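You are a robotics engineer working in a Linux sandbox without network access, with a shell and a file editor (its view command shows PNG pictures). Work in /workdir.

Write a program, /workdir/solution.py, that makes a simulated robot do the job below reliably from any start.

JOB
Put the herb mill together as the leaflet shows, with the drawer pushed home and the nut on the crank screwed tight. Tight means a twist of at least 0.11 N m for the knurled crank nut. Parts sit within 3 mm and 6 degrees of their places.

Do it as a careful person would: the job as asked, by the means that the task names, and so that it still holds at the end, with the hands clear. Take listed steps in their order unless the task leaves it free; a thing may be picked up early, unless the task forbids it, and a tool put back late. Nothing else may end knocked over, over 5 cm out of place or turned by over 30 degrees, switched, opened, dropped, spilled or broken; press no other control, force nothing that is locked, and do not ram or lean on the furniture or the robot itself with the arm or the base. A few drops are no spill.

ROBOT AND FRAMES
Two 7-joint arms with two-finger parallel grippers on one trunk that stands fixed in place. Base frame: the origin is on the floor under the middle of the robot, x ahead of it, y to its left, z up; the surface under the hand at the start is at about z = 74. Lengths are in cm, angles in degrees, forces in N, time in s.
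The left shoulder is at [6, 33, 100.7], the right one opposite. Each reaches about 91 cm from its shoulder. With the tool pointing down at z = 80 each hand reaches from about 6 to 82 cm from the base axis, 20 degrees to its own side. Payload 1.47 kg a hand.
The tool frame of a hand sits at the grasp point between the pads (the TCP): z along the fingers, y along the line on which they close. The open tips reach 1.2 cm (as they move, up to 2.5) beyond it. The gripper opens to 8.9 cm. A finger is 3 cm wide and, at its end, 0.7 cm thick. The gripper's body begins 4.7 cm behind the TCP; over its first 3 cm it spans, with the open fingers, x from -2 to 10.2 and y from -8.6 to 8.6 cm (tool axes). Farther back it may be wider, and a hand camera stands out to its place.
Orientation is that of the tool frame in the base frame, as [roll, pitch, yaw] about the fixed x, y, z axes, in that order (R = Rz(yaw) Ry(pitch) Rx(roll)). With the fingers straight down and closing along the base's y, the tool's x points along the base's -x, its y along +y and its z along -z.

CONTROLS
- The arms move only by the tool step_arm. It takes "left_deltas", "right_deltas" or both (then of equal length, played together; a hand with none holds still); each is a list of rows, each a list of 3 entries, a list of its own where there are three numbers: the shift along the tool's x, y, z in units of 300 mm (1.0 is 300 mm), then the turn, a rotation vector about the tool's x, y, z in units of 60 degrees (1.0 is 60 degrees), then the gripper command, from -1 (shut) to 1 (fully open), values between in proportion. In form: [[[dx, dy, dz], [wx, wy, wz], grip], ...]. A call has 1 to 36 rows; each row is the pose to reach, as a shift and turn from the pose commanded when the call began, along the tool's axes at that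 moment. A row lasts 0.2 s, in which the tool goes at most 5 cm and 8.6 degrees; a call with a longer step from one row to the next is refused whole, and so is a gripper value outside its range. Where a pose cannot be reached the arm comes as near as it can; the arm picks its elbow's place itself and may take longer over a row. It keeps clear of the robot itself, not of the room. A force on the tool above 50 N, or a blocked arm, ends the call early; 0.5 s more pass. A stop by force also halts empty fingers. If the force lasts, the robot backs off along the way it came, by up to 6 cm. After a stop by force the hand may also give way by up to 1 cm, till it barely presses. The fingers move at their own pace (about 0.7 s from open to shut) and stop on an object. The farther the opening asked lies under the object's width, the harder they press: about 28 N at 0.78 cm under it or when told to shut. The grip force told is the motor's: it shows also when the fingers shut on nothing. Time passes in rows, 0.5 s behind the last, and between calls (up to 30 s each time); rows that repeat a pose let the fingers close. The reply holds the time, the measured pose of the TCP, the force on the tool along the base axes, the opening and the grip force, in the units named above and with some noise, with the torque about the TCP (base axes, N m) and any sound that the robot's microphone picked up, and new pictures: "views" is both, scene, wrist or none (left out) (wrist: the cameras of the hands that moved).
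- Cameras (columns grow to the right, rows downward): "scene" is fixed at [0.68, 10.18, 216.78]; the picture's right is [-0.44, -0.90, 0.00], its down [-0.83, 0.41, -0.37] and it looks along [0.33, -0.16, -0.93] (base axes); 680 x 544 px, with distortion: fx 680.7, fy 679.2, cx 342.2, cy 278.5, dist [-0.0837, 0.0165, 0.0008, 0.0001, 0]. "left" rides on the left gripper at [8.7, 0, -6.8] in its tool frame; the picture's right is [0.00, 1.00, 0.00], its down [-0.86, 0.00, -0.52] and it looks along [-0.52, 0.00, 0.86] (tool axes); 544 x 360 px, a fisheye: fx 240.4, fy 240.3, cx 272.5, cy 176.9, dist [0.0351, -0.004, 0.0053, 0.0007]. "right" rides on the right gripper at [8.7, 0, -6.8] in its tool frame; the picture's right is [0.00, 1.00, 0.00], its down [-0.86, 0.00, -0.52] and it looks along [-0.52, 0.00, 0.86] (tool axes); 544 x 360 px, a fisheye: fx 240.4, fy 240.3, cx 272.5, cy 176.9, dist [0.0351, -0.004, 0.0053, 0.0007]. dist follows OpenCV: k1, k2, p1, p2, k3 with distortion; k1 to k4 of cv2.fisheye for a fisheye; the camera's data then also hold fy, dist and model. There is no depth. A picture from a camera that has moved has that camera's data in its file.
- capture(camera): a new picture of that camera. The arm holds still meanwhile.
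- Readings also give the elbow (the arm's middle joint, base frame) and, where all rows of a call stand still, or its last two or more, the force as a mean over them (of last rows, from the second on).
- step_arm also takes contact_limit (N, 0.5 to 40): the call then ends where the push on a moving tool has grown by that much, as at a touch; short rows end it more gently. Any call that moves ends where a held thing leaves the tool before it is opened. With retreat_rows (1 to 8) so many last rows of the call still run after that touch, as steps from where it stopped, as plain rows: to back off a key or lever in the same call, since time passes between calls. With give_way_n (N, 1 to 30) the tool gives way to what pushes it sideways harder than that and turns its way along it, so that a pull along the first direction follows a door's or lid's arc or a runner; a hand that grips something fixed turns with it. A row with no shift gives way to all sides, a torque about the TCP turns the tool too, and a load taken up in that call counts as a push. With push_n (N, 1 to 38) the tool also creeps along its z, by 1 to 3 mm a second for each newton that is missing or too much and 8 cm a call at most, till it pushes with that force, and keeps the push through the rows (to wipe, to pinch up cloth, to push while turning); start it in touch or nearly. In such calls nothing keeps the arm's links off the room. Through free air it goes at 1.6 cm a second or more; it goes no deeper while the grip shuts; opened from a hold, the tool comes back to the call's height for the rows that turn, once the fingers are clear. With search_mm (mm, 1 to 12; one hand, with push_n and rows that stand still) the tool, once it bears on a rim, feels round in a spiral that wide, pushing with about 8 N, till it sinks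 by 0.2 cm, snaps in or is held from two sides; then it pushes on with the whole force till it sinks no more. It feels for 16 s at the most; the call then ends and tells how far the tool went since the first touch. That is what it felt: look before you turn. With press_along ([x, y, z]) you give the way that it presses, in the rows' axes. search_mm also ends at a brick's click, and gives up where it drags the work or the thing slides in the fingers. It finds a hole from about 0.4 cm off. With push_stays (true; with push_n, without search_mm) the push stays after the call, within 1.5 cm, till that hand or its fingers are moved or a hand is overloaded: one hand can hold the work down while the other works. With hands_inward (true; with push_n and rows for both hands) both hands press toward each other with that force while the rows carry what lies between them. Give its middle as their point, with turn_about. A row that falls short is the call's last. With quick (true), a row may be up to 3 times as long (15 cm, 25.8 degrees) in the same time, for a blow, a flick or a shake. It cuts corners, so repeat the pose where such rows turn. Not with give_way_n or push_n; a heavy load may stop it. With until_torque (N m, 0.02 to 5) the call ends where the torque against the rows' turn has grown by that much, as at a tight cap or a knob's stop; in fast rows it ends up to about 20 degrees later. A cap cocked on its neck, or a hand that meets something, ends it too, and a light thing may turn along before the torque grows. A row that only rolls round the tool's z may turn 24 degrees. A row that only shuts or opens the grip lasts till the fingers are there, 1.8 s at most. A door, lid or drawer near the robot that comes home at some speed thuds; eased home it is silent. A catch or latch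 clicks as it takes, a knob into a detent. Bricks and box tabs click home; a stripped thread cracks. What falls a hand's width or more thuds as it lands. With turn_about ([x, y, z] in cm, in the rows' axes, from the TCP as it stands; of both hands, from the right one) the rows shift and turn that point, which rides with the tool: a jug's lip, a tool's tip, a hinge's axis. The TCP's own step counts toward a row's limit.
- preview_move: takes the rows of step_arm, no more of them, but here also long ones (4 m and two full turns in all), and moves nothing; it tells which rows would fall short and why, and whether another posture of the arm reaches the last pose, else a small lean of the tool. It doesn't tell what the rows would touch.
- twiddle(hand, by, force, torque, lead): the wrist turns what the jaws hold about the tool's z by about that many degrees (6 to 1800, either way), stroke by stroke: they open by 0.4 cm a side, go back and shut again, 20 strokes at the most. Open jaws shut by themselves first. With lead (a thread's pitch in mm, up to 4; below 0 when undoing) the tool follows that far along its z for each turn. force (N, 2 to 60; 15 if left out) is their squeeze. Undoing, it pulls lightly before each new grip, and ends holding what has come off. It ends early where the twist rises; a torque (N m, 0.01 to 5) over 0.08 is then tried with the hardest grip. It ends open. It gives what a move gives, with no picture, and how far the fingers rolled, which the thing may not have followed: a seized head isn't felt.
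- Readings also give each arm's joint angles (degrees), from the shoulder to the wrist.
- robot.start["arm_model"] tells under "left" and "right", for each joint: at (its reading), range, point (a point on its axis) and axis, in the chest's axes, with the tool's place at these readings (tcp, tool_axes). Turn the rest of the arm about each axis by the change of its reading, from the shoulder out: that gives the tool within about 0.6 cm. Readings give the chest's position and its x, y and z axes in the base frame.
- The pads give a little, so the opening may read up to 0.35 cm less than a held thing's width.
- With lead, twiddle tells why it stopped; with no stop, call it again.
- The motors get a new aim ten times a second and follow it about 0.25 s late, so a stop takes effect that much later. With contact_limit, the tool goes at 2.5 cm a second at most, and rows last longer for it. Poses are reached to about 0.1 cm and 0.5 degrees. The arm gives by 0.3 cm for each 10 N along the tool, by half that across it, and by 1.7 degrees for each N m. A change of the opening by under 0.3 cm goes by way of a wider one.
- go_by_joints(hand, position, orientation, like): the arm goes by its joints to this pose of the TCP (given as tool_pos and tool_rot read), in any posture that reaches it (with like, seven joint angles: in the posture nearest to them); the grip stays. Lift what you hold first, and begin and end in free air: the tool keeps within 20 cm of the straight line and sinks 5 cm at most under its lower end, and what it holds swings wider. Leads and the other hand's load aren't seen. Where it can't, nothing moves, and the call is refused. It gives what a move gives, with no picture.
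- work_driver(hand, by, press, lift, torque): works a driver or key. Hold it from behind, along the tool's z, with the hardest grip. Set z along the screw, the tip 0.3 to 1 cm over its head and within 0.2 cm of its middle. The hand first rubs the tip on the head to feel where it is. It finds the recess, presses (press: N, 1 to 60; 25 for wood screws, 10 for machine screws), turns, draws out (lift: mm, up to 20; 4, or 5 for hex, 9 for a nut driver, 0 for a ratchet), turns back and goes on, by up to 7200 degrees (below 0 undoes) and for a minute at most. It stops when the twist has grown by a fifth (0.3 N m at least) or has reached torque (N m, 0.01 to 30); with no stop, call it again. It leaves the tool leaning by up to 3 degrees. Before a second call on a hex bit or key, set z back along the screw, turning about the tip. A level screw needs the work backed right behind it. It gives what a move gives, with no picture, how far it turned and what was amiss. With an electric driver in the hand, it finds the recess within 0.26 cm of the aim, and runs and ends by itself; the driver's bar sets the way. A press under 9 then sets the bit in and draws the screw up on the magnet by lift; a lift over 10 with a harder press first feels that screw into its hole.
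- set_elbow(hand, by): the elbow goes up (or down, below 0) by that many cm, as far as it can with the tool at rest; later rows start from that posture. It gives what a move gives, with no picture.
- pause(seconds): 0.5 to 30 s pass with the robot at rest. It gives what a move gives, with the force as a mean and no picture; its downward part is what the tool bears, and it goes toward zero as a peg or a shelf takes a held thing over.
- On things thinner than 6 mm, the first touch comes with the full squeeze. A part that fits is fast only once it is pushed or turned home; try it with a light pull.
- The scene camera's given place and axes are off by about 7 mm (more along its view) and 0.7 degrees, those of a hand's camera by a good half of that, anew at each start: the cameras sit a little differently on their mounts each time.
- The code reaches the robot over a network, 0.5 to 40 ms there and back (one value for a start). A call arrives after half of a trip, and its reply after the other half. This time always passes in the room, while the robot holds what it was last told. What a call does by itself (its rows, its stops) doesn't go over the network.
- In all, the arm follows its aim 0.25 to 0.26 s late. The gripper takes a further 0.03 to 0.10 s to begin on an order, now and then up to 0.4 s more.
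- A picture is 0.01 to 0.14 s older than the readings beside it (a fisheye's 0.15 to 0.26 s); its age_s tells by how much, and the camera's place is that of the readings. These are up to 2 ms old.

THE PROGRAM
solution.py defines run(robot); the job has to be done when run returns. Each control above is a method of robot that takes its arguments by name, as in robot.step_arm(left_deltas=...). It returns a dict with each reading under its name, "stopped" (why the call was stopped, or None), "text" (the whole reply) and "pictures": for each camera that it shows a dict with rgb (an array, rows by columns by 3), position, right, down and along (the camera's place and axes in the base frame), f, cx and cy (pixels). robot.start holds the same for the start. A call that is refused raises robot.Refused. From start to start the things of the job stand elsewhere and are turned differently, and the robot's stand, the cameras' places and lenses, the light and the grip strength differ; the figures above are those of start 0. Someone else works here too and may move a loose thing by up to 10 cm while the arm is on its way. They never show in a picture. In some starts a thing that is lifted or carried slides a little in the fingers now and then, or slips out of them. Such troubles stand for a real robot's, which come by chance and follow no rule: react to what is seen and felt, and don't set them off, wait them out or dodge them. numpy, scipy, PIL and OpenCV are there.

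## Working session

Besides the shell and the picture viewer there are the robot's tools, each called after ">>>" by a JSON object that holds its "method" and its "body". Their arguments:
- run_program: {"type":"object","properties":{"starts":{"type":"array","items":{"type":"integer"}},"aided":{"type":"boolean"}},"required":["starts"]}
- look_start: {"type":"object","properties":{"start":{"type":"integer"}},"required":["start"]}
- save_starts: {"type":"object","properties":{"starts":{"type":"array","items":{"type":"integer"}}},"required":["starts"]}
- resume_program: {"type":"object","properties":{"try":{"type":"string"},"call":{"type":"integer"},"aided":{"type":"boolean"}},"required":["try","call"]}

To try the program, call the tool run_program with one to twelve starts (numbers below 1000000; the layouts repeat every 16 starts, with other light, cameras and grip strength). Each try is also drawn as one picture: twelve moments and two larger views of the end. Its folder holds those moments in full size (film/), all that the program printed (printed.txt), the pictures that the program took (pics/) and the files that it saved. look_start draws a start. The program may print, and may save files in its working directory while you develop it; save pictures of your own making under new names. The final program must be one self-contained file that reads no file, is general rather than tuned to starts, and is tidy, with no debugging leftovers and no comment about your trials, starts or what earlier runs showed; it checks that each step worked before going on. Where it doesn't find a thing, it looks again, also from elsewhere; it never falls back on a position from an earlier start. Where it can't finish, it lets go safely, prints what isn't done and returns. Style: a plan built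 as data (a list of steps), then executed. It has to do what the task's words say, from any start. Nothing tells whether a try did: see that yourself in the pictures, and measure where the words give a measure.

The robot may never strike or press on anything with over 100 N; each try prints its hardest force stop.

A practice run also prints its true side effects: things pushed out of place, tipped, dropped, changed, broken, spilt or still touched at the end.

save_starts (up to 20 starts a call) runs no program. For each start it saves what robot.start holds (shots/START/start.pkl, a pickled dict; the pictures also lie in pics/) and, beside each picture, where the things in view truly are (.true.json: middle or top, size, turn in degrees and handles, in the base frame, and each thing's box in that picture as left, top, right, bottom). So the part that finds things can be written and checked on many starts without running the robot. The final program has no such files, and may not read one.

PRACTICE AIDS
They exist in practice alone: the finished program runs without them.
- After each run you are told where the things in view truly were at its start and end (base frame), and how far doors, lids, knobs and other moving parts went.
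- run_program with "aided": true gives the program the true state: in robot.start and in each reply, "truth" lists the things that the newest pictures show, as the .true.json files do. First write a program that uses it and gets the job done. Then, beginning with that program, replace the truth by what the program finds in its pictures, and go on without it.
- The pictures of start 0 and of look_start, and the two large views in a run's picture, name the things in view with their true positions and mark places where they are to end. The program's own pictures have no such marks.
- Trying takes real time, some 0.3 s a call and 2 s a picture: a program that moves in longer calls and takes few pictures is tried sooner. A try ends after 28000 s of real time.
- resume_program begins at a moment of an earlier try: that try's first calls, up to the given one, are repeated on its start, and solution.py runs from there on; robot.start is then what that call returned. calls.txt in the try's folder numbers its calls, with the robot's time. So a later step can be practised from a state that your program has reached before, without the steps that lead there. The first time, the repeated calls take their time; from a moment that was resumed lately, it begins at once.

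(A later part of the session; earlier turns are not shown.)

```bash
cd /workdir && cat src/7_job.py
```

```text
# ------------------------------------------------------------------------------------------ job

STATIONS = ((48, 42, 37), (68, 42, 34), (68, 15, 34), (48, 15, 37))
MORE_STATIONS = ((42, 28, 40), (58, 50, 34), (58, 28, 32), (78, 28, 32), (58, 13, 32))
WIGGLES = [radius * towards(angle) for radius, step in ((0, 360), (0.13, 90), (0.27, 60), (0.45, 45))
           for angle in range(0, 360, step)]
NOWHERE = np.zeros(GRID, bool)
PITCH, THREAD_START, TIGHT = 0.125, 0.82, 0.15
STROKE, CRANK_END = 170, 3.5


class Job:
    """The skills that the plan is made of. Each raises Setback when its own check fails."""

    def __init__(self, robot):
        self.robot, self.arms, self.scene = robot, Arms(robot), Scene()
        self.mounts = {hand: MOUNT for hand in HANDS}
        self.calibrated = False
        self.held = None

    # moving

    def travel(self, goals, opening=None):
        """Takes hands to poses, over whatever is in between."""
        heights, paths = self.scene.ceiling(), {}
        for hand, goal in goals.items():
            carrying = self.held is not None and self.held.hand == hand
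            clouds = [hand_cloud(round(self.arms.width(hand), 1))]
            if carrying:
                clouds.append(self.held.cloud())
            elif opening is not None:
                self.arms.grip[hand] = opening
                clouds.append(hand_cloud(opening))
            paths[hand] = plan_route(heights, hand, self.arms.sweep(hand, goal), np.vstack(clouds), carrying)
        stopped = self.arms.play(paths)
        self.check_hold()
        if stopped:
            raise Setback(f"a move ended early: {stopped}")
        for hand in goals:
            self.arms.tuck_elbow(hand)

    def park(self, hand):
        if norm(origin(self.arms.aim[hand]) - origin(REST[hand])) > 1:
            self.travel({hand: REST[hand]})
            self.arms.straighten(hand)

    def bring(self, hand, goal, opening=None):
        """One hand goes to work while the other keeps out of its way."""
        self.park(OTHER[hand])
        if self.held is None and self.arms.winding(hand) > 60:
            self.park(hand)
        self.travel({hand: goal}, opening)

    def descend(self, hand, goal, opening, complaint):
        """Brings an empty hand over a pose and feels its way down to it."""
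        self.bring(hand, shift(z=HOVER) @ goal, opening)
        if self.arms.move(hand, goal, step=0.5, contact_limit=4):
            self.arms.nudge(hand, HOVER * UP)
            raise Setback(complaint)

    def check_hold(self):
        """Notices when the held part has dropped, or hangs from the fingers by something else."""
        grasp, arms, scene = self.held, self.arms, self.scene
        if grasp is None or abs(arms.width(grasp.hand) - grasp.grip.width) < 0.5:
            return
        scene.lose(grasp.name, arms.pose(grasp.hand) @ inverse(grasp.tool))
        tips = place(arms.pose(grasp.hand), (0, 0, tip(0)))
        if SPINDLE in scene.seated and norm(tips - place(scene.pose(SPINDLE), (0, 0, 10))) < 4:
            self.release(2 * HOVER)
            raise Setback(f"the {grasp.name} slipped out of the fingers round the spindle")
        arms.set_grip(grasp.hand, 0)
        width = arms.width(grasp.hand)
        if width < 0.15:
            self.held = None
            raise Setback(f"the {grasp.name} slipped out of the fingers")
        grasp.grip, grasp.sag = replace(grasp.grip, width=width, opening=min(width + 3, FULL_OPENING)), 8
        raise Setback(f"the {grasp.name} hangs askew in the fingers")

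    def release(self, rise=HOVER):
        hand, grip = self.held.hand, self.held.grip
        self.held = None
        self.arms.set_grip(hand, min(grip.opening, grip.width + 1.6))
        self.arms.nudge(hand, rise * UP, step=2, hold=1)

    # looking

    def shoot(self, hand):
        picture = self.robot.capture(camera=hand)["pictures"][hand]
        return View(picture, hand, self.arms.pose(hand), self.arms.width(hand), self.mounts)

    def look(self, hand, target, distance, subject, **wish):
        self.bring(hand, plan_viewpoint(self.scene, hand, target, distance, subject, **wish), FULL_OPENING)
        return self.shoot(hand)

    def look_around(self, hand, target, subject, offset=0):
        """Close views of a point from the left, the front and the right."""
        wishes = (85 - offset, 10), (offset, 45), (-85 + offset, 10)
        return [self.look(hand, target, 22, subject, turned=turned, lean=lean) for turned, lean in wishes]

    def tour(self, stations):
        """Both cameras look straight down on the table from a few places, mirrored left and right."""
        views, heights, camera_down = [], self.scene.ceiling(), pointing(0, leaning(31, 0))
        for x, y, height in stations:
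            goals = {}
            for hand in HANDS:
                goal = aimed(np.array([x, y * SIDE[hand], TABLE]), height, camera_down)
                rise = lift_needed(heights, goal, hand_cloud(FULL_OPENING)) + TRAVEL_GAP
                if rise < 10:
                    goals[hand] = shift(z=max(rise, 0)) @ goal
            if goals:
                self.travel(goals, FULL_OPENING)
            views += [self.shoot(hand) for hand in goals]
        return views

    def survey(self):
        """Finds the body and all loose parts anew; what is missed is sought from other places."""
        scene, views = self.scene, []
        scene.complete = False
        for stations in (STATIONS, MORE_STATIONS):
            for hand in HANDS:
                self.park(hand)
            views += self.tour(stations)
            scene.map_table(views)
            body = scene.search_body(views)
            missing = [BODY]
            if body is not None:
                moved = inverse(scene.poses.get(BODY, body)) @ body
                if not self.calibrated or norm(origin(moved)) > 0.7 or norm(turn_of(moved)) > 6:
                    self.study_body(body, views)
                    scene.map_table(views)
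                missing = scene.find_parts(views)
                if stations is MORE_STATIONS or set(missing) <= set(scene.fallen):
                    missing = [name for name in missing if not self.track_down(name, views)]
            if not missing:
                scene.complete = True
                return
        raise Setback(f"not found: {', '.join(missing)}")

    def study_body(self, body, earlier=()):
        """Measures the body from all round. The first time, this also calibrates both cameras."""
        scene, views = self.scene, list(earlier)
        scene.poses[BODY] = body
        for hand in HANDS:
            views += self.look_around(hand, origin(body) + 6 * UP, scene.mill())
        if self.calibrated:
            body, support = scene.measure(BODY, views, body, (1, 1, 0, 0, 0, 5), (20, 12, 8, 5, 3, 2, 2))
        else:
            self.mounts.update({hand: MOUNT for hand in HANDS})
            for chosen, reaches in ((earlier, (8, 5, 3)), (views, (8, 5, 3, 2, 2))):
                body, support = fit(chosen, SHAPES[BODY], body, (1, 1, 0, 0, 0, 5), reaches, mount_slack=6 * [0.4])
        if support < 0.45:
            raise Setback("the body does not match what the cameras see")
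        scene.poses[BODY] = body
        if not self.calibrated:
            self.find_mouth(views)
            self.calibrated = True

    def find_mouth(self, views):
        """The notches of the collar give the body's x axis, and the label on its front tells which way."""
        body = self.scene.best_turn(BODY, views, self.scene.pose(BODY), [])
        body = self.scene.pose(BODY) @ turn(z=90 * round(wrap(yaw_of(body) - yaw_of(self.scene.pose(BODY))) / 90))
        target = min((place(body, (0, y, 8)) for y in (16, -16)), key=lambda point: point[0])
        views = [*views, self.look(nearest_hand(target), target, 20, [BODY])]
        faces = [body, body @ turn(z=180)]
        evidence = [label_evidence(views, face) for face in faces]
        if abs(evidence[0] - evidence[1]) < 0.01:
            raise Setback("the front of the body cannot be made out")
        self.scene.poses[BODY] = faces[int(np.argmax(evidence))]

    def update(self, name, views, reaches=(5, 3, 2, 2)):
        """Measures a loose part again. Returns whether it is still about where it was."""
        before = self.scene.pose(name)
        if not is_flat(before):
            return self.scene.measure(name, views, before, NEAR, (3, 2))[1] > 0.33
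        pose, support = self.scene.measure(name, views, before, FLAT, reaches)
        if support < 0.4:
            return False
        if name == RING:
            pose = self.scene.best_turn(RING, views, pose, self.scene.things([RING]))
        self.scene.poses[name] = pose if name != SPINDLE else shift(*origin(pose) - origin(before)) @ before
        return True

    def track_down(self, name, views):
        """Looks for a part wherever the views hint at it, and where it fell."""
        scene, tried = self.scene, []
        points = scene.suspects(name, views)
        points[1:1] = [scene.fallen[name]] if name in scene.fallen else []
        for point in points:
            if len(tried) < 3 and all(norm((point - other)[:2]) > 4 for other in tried):
                tried.append(point)
                if self.examine(name, point):
                    return True
        return False

    def examine(self, name, point):
        """Makes out from several sides how a part near a point lies. Returns whether it is there."""
        scene, views, radius = self.scene, [], 10
        scene.forget(name)
        point = np.r_[point[:2], min(point[2], scene.heights(0.25)[cells_of(point)] + 6)]
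        for count in range(3):
            hand = OTHER[nearest_hand(point)] if count == 1 and abs(point[1]) < 12 else nearest_hand(point)
            with suppress(Setback):
                views += self.look_around(hand, point, [], 30 * count)
            hits = scene.hunt(name, views[-6:], point, radius) if views else []
            if hits and hits[0][0] > 0.05:
                score, support, pose = hits[0]
                middle = place(pose, SHAPES[name].middle)
                if norm(middle - point) < 3 and score > 0.15 and support > 0.5:
                    scene.note(name, pose)
                    return True
                point, radius = middle, 5
        return False

    def glance(self, name):
        """Looks at a part and checks that neither it nor one of its neighbours has been moved."""
        scene = self.scene
        middle = place(scene.pose(name), SHAPES[name].middle)
        if name in scene.fallen or not is_flat(scene.pose(name)):
            if not self.examine(name, middle):
                raise Setback(f"the {name} is no longer where it was")
            return
        view = self.look(nearest_hand(middle), middle, 25, [name])
        others = [other for other in scene.poses if other != name and scene.in_plain_sight(other, view)]
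        if not self.update(name, [view], (8, 5, 3, 2)) or any(
                scene.measure(other, [view], scene.pose(other), FREE, (3, 2))[1] < 0.33 for other in others):
            raise Setback("something has been moved")

    def check_body(self, view, held=()):
        """Checks that the body has not been moved. A view from above also refines its pose."""
        scene, before = self.scene, self.scene.pose(BODY)
        if view.shows(place(before, SHAPES[BODY].points)).mean() > 0.25:
            body, support = scene.measure(BODY, [view], before, (0.2, 0.2, 0, 0, 0, 0.3), (4, 3, 2, 2), held=held)
            if support < 0.35:
                raise Setback("the body is no longer where it was")
            if angle_between(view.tool[:3, 2], -UP) < 40:
                scene.poses[BODY] = body

    def check_seat(self, name, view, seat):
        """Measures a part on the mill and checks that it is down in its seat."""
        scene = self.scene
        slack = 0.15, 0.15, 0.5, 2, 8 if name == CRANK else 2, 4
        pose, support = scene.measure(name, [view], seat, slack, pivot=seat)
        gap = pose[2, 3] - seat[2, 3]
        if support < 0.35 or gap > PARTS[name].last_gap + 0.15:
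            scene.forget(name)
            scene.lose(name, seat)
            raise Setback(f"the {name} is not in its seat")
        scene.seat(name, shift(z=-gap) @ pose)

    # taking and putting

    def pick(self, name, goals, fitting):
        """Takes a part for one of the goals. Returns False if no grasp suits."""
        scene, arms = self.scene, self.arms
        for _ in range(3):
            grasp = plan_grasp(scene, name, goals, fitting)
            if grasp is None:
                return False
            hand, before = grasp.hand, scene.pose(name)
            self.bring(hand, shift(z=HOVER) @ before @ grasp.tool, grasp.grip.opening)
            if not self.update(name, [self.shoot(hand)], (8, 5, 3, 2, 2)):
                raise Setback(f"the {name} is no longer where it was")
            change = inverse(before) @ scene.pose(name)
            if norm(origin(change)) < 0.4 and norm(turn_of(change)) < 8:
                break
        else:
            raise Setback(f"the {name} cannot be pinned down")
        tool = scene.pose(name) @ grasp.tool
        arms.move(hand, shift(z=HOVER - 1) @ tool)
        if arms.move(hand, tool, step=0.5, contact_limit=5) and norm(origin(arms.pose(hand)) - origin(tool)) > 0.3:
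            arms.nudge(hand, HOVER * UP)
            raise Setback(f"the fingers met something on their way to the {name}")
        arms.home_in(hand, tool, (0, 0, tip(grasp.grip.width)))
        arms.set_grip(hand, 0)
        self.held = grasp
        if abs(arms.width(hand) - grasp.grip.width) > 0.35:
            self.release()
            raise Setback(f"the fingers missed the {name}")
        scene.forget(name)
        return True

    def check_in_hand(self):
        """Measures how the held part sits in the fingers. A change too slight for a slide counts by half."""
        grasp, scene = self.held, self.scene
        view = self.shoot(grasp.hand)
        pose, pads = view.tool @ inverse(grasp.tool), view.tool @ shift(z=tip(grasp.grip.width) - 0.5)
        kept, kept_support = scene.measure(grasp.name, [view], pose, NEAR, (3, 2, 2), pads)
        slides = product((0, 0.5, 1, 1.5), (0, 12, -12)) if kept_support < 0.6 else [(0, 0)]
        starts = [shift(z=-sag) @ pads @ turn(y=swing) @ inverse(pads) @ pose for sag, swing in slides]
        trials = [scene.measure(grasp.name, [view], start, SLIDING, (7, 4, 3, 2, 2), pads) for start in starts]
        seen, support = max(trials, key=lambda trial: trial[1])
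        if support < 0.4:
            raise Setback(f"the {grasp.name} has shifted in the fingers")
        slide = inverse(pose) @ seen
        if support < kept_support + 0.08 or (norm(origin(slide)) < 0.25 and norm(turn_of(slide)) < 2.5):
            seen = shift(*(origin(kept) - origin(pose)) / 2) @ pose
        grasp.tool = inverse(seen) @ view.tool
        return view
< truncated lines 301-383 >
...ned) @ grasp.tool
        if norm(turn_of(slide)) > 7 or norm(origin(slide)) > 1:
            raise Setback(f"the {grasp.name} has slid in the fingers")
        self.check_body(view, [(SHAPES[grasp.name], view.tool @ inverse(grasp.tool))])
        return scene.pose(BODY) @ inverse(before) @ grasp.goal

    # the steps of the plan

    def make_room(self):
        """Brings the body to where both hands reach it and clears the table in front of its mouth."""
        scene = self.scene
        for _ in range(12):
            body = scene.pose(BODY)
            site, push = plan_site(scene)
            area = work_area(body, site)
            crowd = in_the_way(scene, area, [SPINDLE] if push else [SPINDLE, DRAWER])
            if crowd:
                self.glance(crowd[0])
                self.set_aside(crowd[0], site, area | (norm(CELLS - origin(site)) < 19))
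            elif push:
                self.draw_body(site, *push)
            else:
                return
        raise Setback("the body is not yet within reach")

    def draw_body(self, site, hand, start, end):
        arms = self.arms
        self.bring(hand, shift(z=HOVER) @ start, PUSH_OPENING)
        self.check_body(self.shoot(hand))
        self.descend(hand, start, PUSH_OPENING, "the fingers did not get behind the body")
        stopped = arms.move(hand, end, step=0.6)
        back = origin(start) - origin(end)
        for goal in 2 * [shift(*2.2 * back / norm(back)) @ arms.aim[hand]]:
            arms.move(hand, goal, step=1)
        arms.nudge(hand, HOVER * UP)
        self.scene.poses[BODY] = site
        if stopped:
            raise Setback(f"drawing the body ended early: {stopped}")
        self.study_body(site)

    def slide_drawer_in(self):
        scene, arms = self.scene, self.arms
        self.make_room()
        self.fetch(DRAWER, lambda: seats_of(DRAWER, scene.pose(BODY)))
        if in_the_way(scene, self.runway(), [SPINDLE]):
            raise Setback("something lies in front of the mouth")
        seat, hand = self.present() @ shift(z=0.06), self.held.hand
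        self.insert(seat @ shift(y=-8.4), 0.9)
        deep = seat @ shift(y=-DRAWER_RELEASE) @ self.held.tool
        for _ in range(3):
            left = (origin(deep) - origin(arms.pose(hand))) @ seat[:3, 1]
            if left > 0.5:
                arms.nudge(hand, left * seat[:3, 1], step=0.3, give_way_n=1.5, contact_limit=10)
                self.check_hold()
        left = (origin(deep) - origin(arms.pose(hand))) @ seat[:3, 1]
        if left > 1:
            arms.nudge(hand, (left - 7) * seat[:3, 1], step=0.5, give_way_n=1.5)
            raise Setback("the drawer jams")
        scene.seat(DRAWER, seat @ shift(y=-DRAWER_RELEASE - left, z=-0.06))
        self.release()

    def push_drawer_home(self):
        """Shut fingers push on the knob till the drawer stops."""
        scene, arms = self.scene, self.arms
        body = scene.pose(BODY)
        home = seats_of(DRAWER, body)[0]
        options = [(hand, pointing(yaw_of(body) + yaw)) for hand in HANDS for yaw in (-90, 90)]
        heights, cloud = scene.heights(0.75, scene.mill()), hand_cloud(0.0)
        points = place(scene.pose(DRAWER), (0, -8.3, 3.7)), place(home, (0, -7.55, 3.7))
        for hand, down in sorted(options, key=lambda option: norm(origin(arms.aim[option[0]]) - origin(home))):
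            start, end = (shift(*point) @ down for point in points)
            if all(reachable(hand, pose) and lift_needed(heights, pose, cloud) < 0 for pose in (start, end)):
                break
        else:
            raise Setback("no hand gets behind the knob")
        self.descend(hand, start, 0.0, "the fingers did not get behind the knob")
        for limit in (8, 12):
            arms.move(hand, shift(*0.8 * body[:3, 1]) @ end, step=0.3, contact_limit=limit)
            left = (origin(end) - origin(arms.pose(hand))) @ body[:3, 1]
            if left < 0.2:
                break
        arms.nudge(hand, -1.5 * body[:3, 1])
        arms.nudge(hand, (HOVER + 2) * UP)
        scene.seat(DRAWER, home @ shift(y=-max(left, 0)))
        view = self.look(hand, place(home, (0, -7, 3)), 20, scene.mill())
        pose, support = scene.measure(DRAWER, [view], scene.pose(DRAWER), (0.1, 0.5, 0.05, 0.3, 0.3, 0.3), pivot=home)
        if support < 0.35 or origin(inverse(home) @ pose)[1] < -0.25:
            raise Setback("the drawer is not home")

    def mount(self, name):
        """Puts a part on the mill from above."""
        scene = self.scene
        if name in scene.seated:
            return
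        self.fetch(name, lambda: self.crank_seats() if name == CRANK else seats_of(name, scene.pose(BODY)))
        seat, hand = self.present(), self.held.hand
        self.insert(seat, PARTS[name].lead_in)
        placed = self.arms.pose(hand) @ inverse(self.held.tool)
        seat = standing(*(origin(placed) + origin(seat))[:2] / 2, yaw_of(placed), seat[2, 3])
        scene.seat(name, seat)
        self.release(max(TABLE + 23 - self.arms.aim[hand][2, 3], HOVER))
        self.check_seat(name, self.shoot(hand), seat @ turn(y=8) if name == CRANK else seat)

    def crank_seats(self):
        """The crank goes on the square in any turn that leaves room for the finger that will block it."""
        body = self.scene.pose(BODY)
        seats = seats_of(CRANK, standing(*origin(body)[:2], yaw_of(self.scene.pose(SPINDLE))))
        return [seat for seat in seats if abs(wrap(yaw_of(seat) - BLOCKER_BEARINGS[0])) > 40]

    def stroke_start(self, point):
        return bearing("right", point) + 58

    def start_nut(self):
        """Sets the nut on the thread, turns it on and pulls lightly to feel that it has caught."""
        scene, arms = self.scene, self.arms
        self.fetch(NUT, lambda: seats_of(NUT, scene.pose(BODY)))
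        grasp = self.held
        grasp.goal = grasp.goal @ turn(z=self.stroke_start(origin(grasp.goal)) - yaw_of(grasp.goal @ grasp.tool))
        entry = self.present() @ shift(z=THREAD_START)
        self.insert(entry, 0.9)
        for _ in range(2):
            arms.move("right", arms.aim["right"] @ turn(z=STROKE / 2), push_n=3)
        down = arms.aim["right"]
        caught = arms.nudge("right", 0.45 * UP, step=0.1, contact_limit=2)
        self.check_hold()
        if not caught:
            arms.nudge("right", 2 * UP)
            raise Setback("the nut has not caught the thread")
        arms.move("right", down)
        scene.seat(NUT, standing(*origin(down @ inverse(grasp.tool))[:2], z=entry[2, 3] - PITCH * STROKE / 360))
        self.release()

    def find_crank(self):
        """Looks down on the mill and measures where the crank points and where the nut is."""
        scene = self.scene
        view = self.look("right", origin(scene.pose(CRANK)), 19, scene.mill())
        hub = origin(scene.pose(CRANK))
        starts = [shift(*hub) @ turn(z=yaw) @ turn(y=tilt_of(scene.pose(CRANK))) for yaw in range(0, 360, 10)]
        rough = max(starts, key=lambda pose: scene.measure(CRANK, [view], pose, (0, 0, 0, 0, 3, 5), (6, 3), pose)[1])
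        pose, support = scene.measure(CRANK, [view], rough, (0.2, 0.2, 0.05, 1, 5, 5), (6, 4, 3, 2), rough)
        if support < 0.4:
            raise Setback("the crank is not to be seen on the mill")
        scene.seat(CRANK, pose)
        pose, support = scene.measure(NUT, [view], scene.pose(NUT), (0.2, 0.2, 0.05, 0, 0, 0))
        if support < 0.4:
            raise Setback("the nut is not to be seen on the spindle")
        scene.seat(NUT, pose)

    def reach_for_nut(self):
        nut, grip = origin(self.scene.pose(NUT)), PARTS[NUT].grips[0]
        tool = shift(*nut) @ grip.tool(self.stroke_start(nut))
        self.travel({"right": shift(z=HOVER) @ tool}, grip.opening)
        if self.arms.move("right", tool, step=0.5, contact_limit=4):
            self.arms.nudge("right", HOVER * UP)
            raise Setback("the fingers met something on their way to the nut")
        self.arms.home_in("right", tool)
        return tool

    def stroke(self, tool, angle, sink, **options):
        """Takes the nut afresh at the start of the wrist's range and turns it clockwise."""
        arms, grip = self.arms, PARTS[NUT].grips[0]
        if angle_between(arms.aim["right"][:3, 0], tool[:3, 0]) > 2:
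            arms.set_grip("right", grip.width + 0.9)
            arms.move("right", tool, swing=22)
        arms.set_grip("right", 0)
        if abs(arms.width("right") - grip.width) > 0.35:
            raise Setback("the fingers missed the nut")
        return arms.move("right", shift(z=-sink) @ tool @ turn(z=angle), **options)

    def leave_nut(self):
        self.arms.set_grip("right", PARTS[NUT].grips[0].opening)
        self.arms.nudge("right", (HOVER + 2) * UP)

    def tighten_nut(self):
        """The left hand holds a finger in the way of the crank's knob while the right one screws."""
        scene, arms = self.scene, self.arms
        self.find_crank()
        axis, crank = origin(scene.pose(BODY)), yaw_of(scene.pose(CRANK))
        side = next(angle for angle in BLOCKER_BEARINGS if abs(wrap(crank - angle)) > 29)
        tips = axis + 5.5 * towards(side) + 19.6 * UP
        blocker = shift(*tips) @ pointing(side, leaning(70, side + 180)) @ shift(z=-tip(0))
        outside = shift(*12 * towards(side) + 2 * UP) @ blocker
        self.park("right")
        self.travel({"left": outside}, 0.0)
        try:
            if arms.move("left", blocker, step=1, contact_limit=4):
                raise Setback("the left hand met something on its way to the crank")
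            tool = self.reach_for_nut()
            try:
                self.run_nut_down(tool)
            finally:
                self.leave_nut()
        finally:
            arms.nudge("left", 0.5 * towards(side - 90))
            arms.move("left", outside, step=1.5)

    def run_nut_down(self, tool):
        scene, arms = self.scene, self.arms
        seat_level = TABLE + PARTS[NUT].seat[2]
        for _ in range(22):
            sink = np.clip(scene.pose(NUT)[2, 3] - seat_level, 0, PITCH * STROKE / 360)
            stopped = self.stroke(tool, STROKE, sink, swing=22, until_torque=0.1)
            if stopped:
                break
            tool = shift(z=-sink) @ tool
            scene.seat(NUT, shift(z=-sink) @ scene.pose(NUT))
        for _ in range(3):
            stopped = arms.twiddle("right", by=720, force=15, torque=TIGHT, lead=10 * PITCH)
            if "torque asked" in str(stopped):
                scene.seat(NUT, standing(*origin(scene.pose(NUT))[:2], z=seat_level))
                scene.seat(CRANK, shift(*origin(scene.pose(CRANK))))
                return
        raise Setback("the nut does not get tight")

    def turn_crank(self):
        """Turns the crank, by the nut and in the tightening sense, to where the leaflet shows it."""
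        scene = self.scene
        for _ in range(5):
            self.find_crank()
            angle = wrap(yaw_of(scene.pose(CRANK)) - yaw_of(scene.pose(BODY)) - CRANK_END - 170) + 170
            if abs(angle) < 1.5:
                return
            tool = self.reach_for_nut()
            try:
                self.stroke(tool, min(angle, STROKE), 0, swing=8)
            finally:
                self.leave_nut()
        raise Setback("the crank does not point the right way")

    def inspect(self):
        """A last look at the finished mill."""
        scene = self.scene
        views = [self.look(hand, place(scene.pose(BODY), (0, 0, 14)), 24, scene.mill(), lean=lean)
                 for hand, lean in (("right", 5), ("left", 5))]
        for name in (HOPPER, COVER, CRANK, NUT):
            seat = seats_of(name, scene.pose(BODY))[0]
            pose, support = scene.measure(name, views, seat, (0.3, 0.3, 0.02, 2, 2, 5), pivot=seat)
            if support < 0.35 or norm(origin(pose) - origin(seat)) > 0.4:
                raise Setback(f"the {name} is not in its place")

    def clear_hands(self):
        for hand in HANDS:
            self.park(hand)

    # setbacks

    def recover(self):
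        """Puts down what a hand still holds and looks at the whole table again."""
        if self.held:
            self.unload()
        self.survey()

    def unload(self):
        grasp, scene = self.held, self.scene
        scene.poses[grasp.name] = self.arms.pose(grasp.hand) @ inverse(grasp.tool)
        spots = plan_spots(scene, grasp.name, scene.pose(BODY), self.runway())[grasp.hand]
        spots = [(cost, goal) for cost, goal in spots if not (grasp.sag and grasp.name == SPINDLE and is_flat(goal))]
        scene.forget(grasp.name)
        goals = (plan_goal(grasp, spots, scene.heights(0.75), False, tipping) for tipping in TIPPINGS)
        grasp.goal = next((goal for goal in goals if goal is not None), None)
        if grasp.goal is None:
            self.let_go()
        else:
            self.put_down()

    def let_go(self):
        """Lowers whatever is still held until it rests on something, and opens the hand."""
        if self.held:
            self.arms.nudge(self.held.hand, -30 * UP, step=0.5, contact_limit=3)
            self.scene.lose(self.held.name, self.arms.pose(self.held.hand) @ inverse(self.held.tool))
            self.release()


# ----------------------------------------------------------------------------------------- plan

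@dataclass(frozen=True)
class Step:
    task: str
    skill: object
    arguments: tuple = ()


PLAN = [
    Step("find the body and the parts", Job.survey),
    Step("slide the drawer into the body", Job.slide_drawer_in),
    Step("push the drawer home", Job.push_drawer_home),
    Step("seat the ring burr in the notches", Job.mount, (RING,)),
    Step("set the spindle through the ring", Job.mount, (SPINDLE,)),
    Step("put the hopper on", Job.mount, (HOPPER,)),
    Step("put the cover on", Job.mount, (COVER,)),
    Step("put the crank on the square", Job.mount, (CRANK,)),
    Step("start the nut on its thread", Job.start_nut),
    Step("screw the nut tight", Job.tighten_nut),
    Step("turn the crank to the side", Job.turn_crank),
    Step("check the finished mill", Job.inspect),
    Step("take the hands away", Job.clear_hands),
]
ATTEMPTS = 12


def attempt(job, step):
    """Does one step, looking again and repeating it after a setback. Returns whether it worked."""
    for count in range(ATTEMPTS):
        try:
            if count and step.skill is not Job.survey:
                job.recover()
            step.skill(job, *step.arguments)
            return True
        except (Setback, job.robot.Refused) as setback:
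            print(f"{step.task}: {setback}")
    return False


def run(robot):
    job = Job(robot)
    for index, step in enumerate(PLAN):
        if not attempt(job, step):
            print("Not done: " + "; ".join(left.task for left in PLAN[index:-1]))
            with suppress(Setback, robot.Refused):
                job.let_go()
                job.clear_hands()
            return
    print("The herb mill is put together.")
```

```bash
cd /workdir && sed -n 298,388p src/7_job.py
```

```text
            seen = shift(*(origin(kept) - origin(pose)) / 2) @ pose
        grasp.tool = inverse(seen) @ view.tool
        return view

    def insert(self, seat, lead_in):
        """Feels the held part into a seat, trying a little to each side whenever it lands on a rim."""
        arms, hand, tool, name = self.arms, self.held.hand, self.held.tool, self.held.name
        part = PARTS[name]
        lever, axis, gap = place(inverse(tool), part.nose), seat[:3, :3] @ part.way, lead_in
        across = np.array([[1, 0, 0], np.cross(part.way, [1, 0, 0])])
        pattern = [shift(*wiggle[:2] @ across) for wiggle in WIGGLES]
        pattern[5:5] = [turn(z=by) for by in part.twists]
        tries, rim = list(pattern), lead_in
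        while tries:
            offset = tries.pop(0)
            if gap > 1.6 and abs(yaw_of(offset)) > 0:
                continue
            goal = seat @ offset @ tool
            arms.home_in(hand, shift(*-gap * axis) @ goal, lever, axis)
            arms.move(hand, shift(*0.6 * axis) @ goal, step=0.25, contact_limit=3)
            self.check_hold()
            left = (origin(goal) - origin(arms.pose(hand))) @ axis
            if left < part.last_gap:
                return
            if left < rim - 0.8:
                seat, tries, rim = seat @ offset, pattern[1:], left
            gap = min(left + 0.35, lead_in)
            arms.nudge(hand, -0.4 * axis)
        arms.nudge(hand, -(lead_in + 1 - gap) * axis, step=0.5)
        raise Setback(f"the {name} does not go in")

    def put_down(self):
        """Sets the held part down at its goal on the table, or the spindle back in its stand."""
        grasp, arms = self.held, self.arms
        upright = tilt_of(grasp.goal) < 1
        into_stand = grasp.name == SPINDLE and upright
        self.bring(grasp.hand, shift(z=grasp.sag + (4 if into_stand else 2.2)) @ grasp.goal @ grasp.tool)
        if into_stand:
            self.check_in_hand()
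            self.insert(grasp.goal, 2.5)
        else:
            arms.move(grasp.hand, shift(z=-1) @ grasp.goal @ grasp.tool, step=0.3, contact_limit=3)
        self.scene.poses[grasp.name] = grasp.goal
        if not upright:
            self.scene.lose(grasp.name, grasp.goal)
        self.release()

    def set_aside(self, name, site, keep_out):
        """Moves a part to a bare spot, where it stands level and is easy to take."""
        if self.pick(name, plan_spots(self.scene, name, site, keep_out), fitting=False):
            self.put_down()
        else:
            self.shove(name)

    def shove(self, name):
        hand, start, end = plan_shove(self.scene, name)
        self.descend(hand, start, 0.0, f"the fingers did not get behind the {name}")
        self.arms.move(hand, end, step=0.5, contact_limit=8)
        way = origin(self.arms.pose(hand)) - origin(start)
        self.arms.nudge(hand, -way / max(norm(way), 1))
        self.arms.nudge(hand, HOVER * UP)
        self.scene.poses[name] = shift(*0.8 * way[:2]) @ self.scene.pose(name)
        self.scene.lose(name, self.scene.pose(name))

    def runway(self):
        body = self.scene.pose(BODY)
        return NOWHERE if DRAWER in self.scene.seated else work_area(body, body)

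    def fetch(self, name, seats):
        """Takes a part so that it can be fitted, setting it down once in between if need be."""
        scene = self.scene
        for _ in range(6):
            self.glance(name)
            goals = {hand: [(0, seat) for seat in seats()] for hand in hands_for(name)}
            if (is_flat(scene.pose(name)) or name == SPINDLE) and self.pick(name, goals, fitting=True):
                return
            self.set_aside(name, scene.pose(BODY), self.runway())
        raise Setback(f"the {name} cannot be taken the right way")

    def present(self):
        """Holds the part in front of its seat and measures it and the mill together. Returns the seat."""
        grasp, scene = self.held, self.scene
        self.bring(grasp.hand, approach_of(grasp.name, grasp.goal, True)[1] @ grasp.tool)
        planned, before = grasp.tool, scene.pose(BODY)
        view = self.check_in_hand()
        slide = inverse(planned) @ grasp.tool
        if norm(turn_of(slide)) > 7 or norm(origin(slide)) > 1:
            raise Setback(f"the {grasp.name} has slid in the fingers")
        self.check_body(view, [(SHAPES[grasp.name], view.tool @ inverse(grasp.tool))])
        return scene.pose(BODY) @ inverse(before) @ grasp.goal
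```

```bash
cd /workdir && cat src/6_planning.py
```

```text
# ------------------------------------------------------------------------------------- planning

HOVER, TRAVEL_GAP, SHOVES = 5.0, 2.0, (5, 9)
MARGIN_COSTS = {1.5: 0, 0.75: 8, 0.3: 25, 0: 60}
LEANS = (0, 8, 16, 24, 32, 45, 58, 70, 90, 110, 122, 135, 148, 164, 180)
TIPPINGS = (0, 20, 35, 72, 80, 90, 180)
DRAWER_RELEASE = 3.9
BLOCKER_BEARINGS = (105, 95, 115, 85, 125, 75, 135)


def lift_needed(heights, tool, cloud):
    """How far a cloud of points that rides with the tool dips into the things below it."""
    points = place(tool, cloud)
    return float(np.max(heights[cells_of(points)] - points[:, 2]))


def plan_route(heights, hand, line, cloud, keep_low):
    """Rows that follow a line of poses but pass over everything, straight or in a bow round what is tall."""
    start, goal = line[0], line[-1]
    across = np.cross(origin(goal) - origin(start), UP)
    apart = np.abs(np.subtract.outer(range(len(line)), range(len(line))))
    routes = []
    for bow in (0, 0.2, -0.2, 0.4, -0.4):
        poses = [shift(*bow * np.sin(np.pi * i / (len(line) - 1)) * across) @ pose for i, pose in enumerate(line)]
        levels = np.array([pose[2, 3] for pose in poses])
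        floors = np.full(len(poses), min(levels)) if keep_low else levels
        needs = np.maximum(levels + [lift_needed(heights, pose, cloud) + TRAVEL_GAP for pose in poses], floors)
        needs[[0, -1]] = np.maximum(needs[[0, -1]], levels[[0, -1]])
        needs = np.max(needs - 2.5 * np.maximum(apart - 1, 0), axis=1)
        poses = [shift(z=need - level) @ pose for pose, need, level in zip(poses, needs, levels)]
        beyond = sum(norm(wrist_of(hand, pose)) > MOST_STRETCH or not reachable(hand, pose) for pose in poses)
        routes.append((10 * abs(bow) + np.mean(needs) + np.max(needs) + 3 * beyond, poses))
    poses = min(routes, key=lambda route: route[0])[1]
    stops = [start, poses[0], *poses, poses[-1], goal, goal]
    return [row for a, b in zip(stops, stops[1:]) for row in between(a, b, 4.6, 8.3)]


def aimed(target, distance, orientation):
    """The tool pose in an orientation from which the camera faces a target."""
    eye = orientation @ MOUNT
    return shift(*target - distance * eye[:3, 2] - origin(eye)) @ orientation


def plan_viewpoint(scene, hand, target, distance, subject=(), turned=0, lean=30):
    """The free pose nearest to the wish from which, if at all, nothing but the subject stands before the target."""
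    heights, screens = scene.ceiling(), scene.heights(0.5, subject)
    ahead, tools = bearing(hand, target), []
    options = product((0, 2, 4, 7, 10, 14), range(-120, 121, 30), range(0, 70, 5))
    for further, by, tipped in sorted(options, key=lambda o: 4 * o[0] + abs(o[1]) / 3 + abs(o[2] - lean)):
        tool = aimed(target, distance + further, pointing(ahead + turned + by, leaning(tipped, ahead)))
        if reachable(hand, tool) and lift_needed(heights, tool, hand_cloud(FULL_OPENING)) < -TRAVEL_GAP:
            sight = target + np.linspace(0.12, 1, 60)[:, None] * (origin(tool @ MOUNT) - target)
            if lift_needed(screens, np.eye(4), sight) < 0:
                return tool
            tools.append(tool)
    if not tools:
        raise Setback(f"the {hand} hand finds no place to look from")
    return tools[0]


@dataclass
class Grasp:
    """A part in a hand: tool is the tool's pose in the part's frame, goal the pose the part is taken to.

    sag is how much lower than that the part may hang.
    """
    name: str
    hand: str
    grip: Grip
    tool: np.ndarray
    goal: np.ndarray = None
    sag: float = 0.0

    def cloud(self):
        skin = place(inverse(self.tool), SHAPES[self.name].skin(0.4))
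        return np.vstack([skin, 2 * skin + (0, 0, self.sag / 2)]) if self.sag else skin

    def clears_part(self):
        hand = place(self.tool, np.vstack([hand_cloud(self.grip.opening), hand_cloud(self.grip.width + 0.4)]))
        return not SHAPES[self.name].holds(hand[norm(hand) < 14], 0.05).any()


@lru_cache(maxsize=None)
def grasps_of(name, fitting):
    """Each way to hold a part, as (cost, grip, the tool's pose in the part's frame)."""
    part, grasps = PARTS[name], []
    leans = sorted({side * lean for lean in LEANS for side in (1, -1) if lean <= part.lean or not fitting})
    for rank, grip in enumerate(part.grips):
        for yaw, lean, aside, depth in product(grip.yaws, leans, (0, 0.9, -0.9), DEPTHS):
            cost = 12 * rank + 12 * abs(aside) + 25 * (DEPTHS[0] - depth)
            if not fitting or (grip.fits and (lean or not cost)):
                grasps.append((cost, grip, grip.tool(yaw, lean, aside, depth)))
    return grasps


def approach_of(name, goal, fitting):
    """The poses that a part passes on its last stretch to a goal."""
    if not fitting:
        return [goal, shift(z=HOVER) @ goal]
    part = PARTS[name]
    entry = goal @ shift(*-(part.lead_in + 1.5) * np.array(part.way))
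    return [goal @ shift(y=-DRAWER_RELEASE) if name == DRAWER else goal, entry, shift(z=1.5) @ entry]


def can_deliver(hand, grip, tool, poses, heights, spare=0.0):
    return (all(reachable(hand, pose @ tool, spare) for pose in poses)
            and all(lift_needed(heights, pose @ tool, hand_cloud(grip.opening)) < -0.05 for pose in poses))


def can_raise(pose):
    """Whether some hand can take a part that lies on its side from the end that belongs on top."""
    top = heading(pose[:3, 2])
    tool = shift(*origin(pose) + 3 * UP) @ pointing(top, leaning(32, top + 180))
    return any(reachable(hand, shift(z=HOVER) @ tool, 1) for hand in HANDS)


def plan_goal(grasp, goals, heights, fitting, tipping=0):
    """The best of some goals to which a grasp can take its part. tipping tilts the part about the pads."""
    name, hand, tool = grasp.name, grasp.hand, grasp.tool
    if tipping:
        tip_over = min((turn(*side * tipping * tool[:3, 1]) for side in (1, -1)), key=lambda by: (by @ tool)[2, 2])
        if place(resting(name, tip_over) @ tool, hand_cloud(grasp.grip.opening))[:, 2].min() < TABLE:
            return None
        goals = [(cost, lying(name, tip_over, *place(goal, SHAPES[name].middle)[:2], yaw_of(goal)))
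                 for cost, goal in goals]
        goals = [(cost, goal) for cost, goal in goals if tipping != 90 or can_raise(goal)]
    for _, goal in sorted(goals, key=lambda goal: goal[0] + abs(twist(hand, goal[1] @ tool)) / 25):
        if can_deliver(hand, grasp.grip, tool, approach_of(name, goal, fitting), heights):
            return goal
    return None


def free_grasps(scene, name, hands, fitting):
    """The grasps for which there is room where the part lies, best first."""
    pose, options = scene.pose(name), []
    on_axis = norm((origin(pose) - origin(scene.pose(BODY)))[:2]) < 1
    around = {margin: scene.heights(margin, [name, *scene.mill()] if on_axis else [name]) for margin in MARGIN_COSTS}
    for hand, (cost, grip, tool) in product(hands, grasps_of(name, fitting)):
        at = pose @ tool
        if at[2, 2] < -0.5 and abs(at[2, 1]) < 0.5 and reachable(hand, at) and reachable(hand, shift(z=HOVER) @ at):
            cost += angle_between(at[:3, 2], -UP) + 30 * abs(at[2, 1])
            cost += abs(twist(hand, at)) / 25 + norm(wrist_of(hand, at)) / 4
            options += [(cost + extra, margin, Grasp(name, hand, grip, tool)) for margin, extra in MARGIN_COSTS.items()]
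    seen = set()
    for _, margin, grasp in sorted(options, key=lambda option: option[0]):
        grip, at, key = grasp.grip, pose @ grasp.tool, (grasp.hand, id(grasp.tool))
        widths = grip.opening, (grip.opening + grip.width) / 2, grip.width
        if key not in seen and all(lift_needed(around[margin], at, hand_cloud(width)) < -0.05 for width in widths):
            seen.add(key)
            if grasp.clears_part():
                yield grasp


def plan_grasp(scene, name, goals, fitting):
    """The best grasp that is free both at the part and at one of the goals listed for its hand.

    A part that has fallen over is set down as nearly upright as the hand can turn it in one go.
    """
    heights = scene.heights(0.75, [name, *scene.mill()] if fitting else [name])
    tilt = 0 if fitting or name == SPINDLE else tilt_of(scene.pose(name))
    for tipping in (angle for angle in TIPPINGS if angle < tilt - 30 or angle == 90 * round(tilt / 90)):
        for grasp in free_grasps(scene, name, goals, fitting):
            grasp.goal = plan_goal(grasp, goals[grasp.hand], heights, fitting, tipping)
            if grasp.goal is not None:
                return grasp
    return None


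def hands_for(name):
    """The right hand screws the nut, since the left one has to block the crank."""
    return ("right",) if name == NUT else HANDS


def fitters(name, body, heights, spare=0.0):
    """The hands that can fit a part with the body in a pose."""
    grip = PARTS[name].grips[0]
    upright = [(grip, grip.tool(yaw)) for yaw in grip.yaws]
    seat = seats_of(name, body)[0]
    return [hand for hand in hands_for(name)
            if any(can_deliver(hand, *grasp, approach_of(name, seat, True), heights, spare) for grasp in upright)]


def elbow_room(free):
    """How far each cell is from the nearest one that is not free."""
    return cv2.distanceTransform(np.uint8(free), cv2.DIST_L2, 5) * CELL


def plan_spots(scene, name, site, keep_out):
    """Bare places from which a part can be taken and fitted, for each hand that might bring it there."""
    shape, heights = SHAPES[name], scene.heights(0.75, [name])
    takers = fitters(name, site, scene.heights(0.75, [name, *scene.movable()]))
    attitude = PARTS[name].fallen[0] if name == SPINDLE else np.eye(4)
    grasps = [grasp for grasp in grasps_of(name, True) if (attitude @ grasp[2])[2, 2] < -0.85
              and abs((attitude @ grasp[2])[2, 1]) < 0.1]

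    def handy(pose):
        return any(can_deliver(hand, grip, tool, approach_of(name, pose, False), heights, spare=1)
                   and any(reachable(hand, seat @ tool) for seat in seats_of(name, site))
                   for hand, (_, grip, tool) in product(takers, grasps))

    radius = norm(((shape.points - shape.middle) @ attitude[:3, :3].T)[:, :2]).max()
    room = elbow_room(scene.bare & (heights < TABLE + 0.1) & ~keep_out) - radius
    ranges = {hand: norm((CELLS - SHOULDER[hand])[..., :2]) for hand in HANDS}
    fair = (room > 1.8) & (elbow_room(heights < TABLE + 7) > 12)
    fair &= np.any([np.abs(ranges[hand] - 48) < 14 for hand in takers], axis=0)
    distances = norm((CELLS - place(scene.pose(name), shape.middle))[..., :2])
    spots = {hand: [] for hand in HANDS}
    for hand in HANDS:
        costs = distances / 4 + 2 * np.maximum(5 - room, 0) + np.abs(ranges[hand] - 52) / 4
        costs[~fair | (np.abs(ranges[hand] - 50) > 16) | (SIDE[hand] * CELLS[..., 1] < 4 - MOST_CROSSING)] = np.inf
        for _ in range(4):
            cell = np.unravel_index(costs.argmin(), GRID)
            if np.isfinite(costs[cell]):
                poses = [lying(name, attitude, *CELLS[cell][:2], yaw) for yaw in range(0, 360, 30)]
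                spots[hand] += [(costs[cell], pose) for pose in poses if handy(pose)]
                costs[norm(CELLS - CELLS[cell]) < 7] = np.inf
        if name == SPINDLE and norm(origin(scene.pose(name)) - origin(scene.stand)) > 1:
            spots[hand] += [(0, scene.stand @ turn(z=yaw)) for yaw in ROUND]
    return spots


def plan_shove(scene, name):
    """Shut fingers push a part that no hand can take further into the open. Returns (hand, start, end)."""
    points, fingers = place(scene.pose(name), SHAPES[name].points), hand_cloud(0.0)
    middle, floor = points.mean(axis=0), points[:, 2].min()
    others, everything = scene.heights(0.3, [name]), scene.heights(0.3)
    room = np.minimum(elbow_room(scene.table & (others < TABLE + 2)), 12)
    leans = [np.zeros(3)] + [leaning(angle, way) for angle in (20, 40) for way in range(0, 360, 45)]

    def cost(way, length):
        track = points + np.linspace(1, length, 8)[:, None, None] * towards(way)
        return 60 * np.mean(others[cells_of(track)] > floor + 0.2) - room[cells_of(track[-1])].mean()

    for way, length in sorted(product(range(0, 360, 15), SHOVES), key=lambda option: cost(*option))[:30]:
        in_line = points[np.abs((points - middle) @ towards(way + 90)) < 0.8]
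        behind = middle + (np.min((in_line - middle) @ towards(way), initial=0) - 2) * towards(way)
        for lean, yaw, rise in product(leans, SQUARELY, (0.25, 1.2)):
            start = shift(*behind[:2]) @ pointing(way + yaw, lean) @ shift(z=-tip(0))
            start = shift(z=floor + rise - place(start, fingers)[:, 2].min()) @ start
            end = shift(*length * towards(way)) @ start
            if (floor + rise + 0.4 < in_line[:, 2].max(initial=0) and lift_needed(everything, start, fingers) < 0
                    and all(lift_needed(others, pose, fingers) < 0 for pose in between(start, end, 1, 8))):
                for hand in HANDS:
                    if all(reachable(hand, shift(z=z) @ pose) for pose in (start, end) for z in (0, HOVER)):
                        return hand, start, end
    raise Setback(f"no hand can get at the {name}")


def work_area(body, site):
    """The cells that the body crosses on its way to the site, and those the drawer needs in front of it."""
    base = Box(6.6, 6.6, 0).corners()
    runway = Box(5, (-19, -6), 0).corners()
    return area_of(np.vstack([place(body, base), place(site, base)]), 2) | area_of(place(site, runway), 2)


def in_the_way(scene, area, spared=()):
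    return [name for name in scene.loose()
            if name not in spared and area[cells_of(place(scene.pose(name), SHAPES[name].points))].any()]


PUSH_OPENING, PUSH_SLACK = 6.0, 2.4


def plan_push(body, site, heights):
    """Open fingers hook behind a side or a corner of the body's top and draw it. Returns (hand, start, end)."""
    line = origin(site) - origin(body)
    yaw = heading(-line) + wrap(yaw_of(body) - heading(-line), 45)
    edge = 7.7 - PUSH_OPENING / 2 if abs(wrap(yaw - yaw_of(body), 90)) > 20 else 5.45
    behind = origin(body) + (edge + 0.7) * towards(yaw) + BODY_TOP * UP
    start = shift(*behind) @ pointing(yaw, leaning(24, yaw)) @ shift(x=1.47)
    end = shift(*line * (1 + PUSH_SLACK / norm(line))) @ start
    poses = [shift(z=HOVER) @ start, start, end, shift(z=HOVER) @ end]
    track = [start, *between(start, end, 3, 8)]
    for hand in sorted(HANDS, key=lambda hand: norm(wrist_of(hand, start))):
        if (all(reachable(hand, pose) for pose in poses)
                and all(lift_needed(heights, pose, hand_cloud(PUSH_OPENING)) < 0 for pose in track)):
            return hand, start, end
    return None


def plan_site(scene):
    """Where to build the mill: a place near the body at which both hands can work. Returns (site, push)."""
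    body = scene.pose(BODY)
    fixed = scene.heights(0.75, scene.movable())
    spindle = [SPINDLE] if is_flat(scene.pose(SPINDLE)) else []

    def workable(site, spare):
        tops = {hand: shift(*origin(site) + 26.5 * UP) @ pointing(bearing(hand, origin(site))) for hand in HANDS}
        return all(reachable(hand, top, spare) for hand, top in tops.items()) and fitters(DRAWER, site, fixed, spare)

    if workable(body, 0.3):
        return body, None
    options = []
    for x, y in product(range(42, 63, 2), range(-14, 15, 2)):
        site = standing(x, y, yaw_of(body))
        distance, takers = norm(origin(site) - origin(body)), workable(site, 2.0)
        if distance > 1.5 and takers:
            base = Box(6.6, 6.6, 0).corners()
            track = area_of(np.vstack([place(body, base), place(site, base)]), 0.5) & ~area_of(place(body, base), 0.75)
            push = plan_push(body, site, fixed)
            if push and (scene.ground[track] == TABLE).all() and scene.table[track].all():
                crowd = len(in_the_way(scene, work_area(body, site), spindle))
                handover = nearest_hand(origin(scene.pose(DRAWER))) not in takers
                options.append((distance + 6 * (crowd + handover), site, push))
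    if not options:
        raise Setback("there is no place to build the mill that both hands reach")
    return min(options, key=lambda option: option[0])[1:]
```

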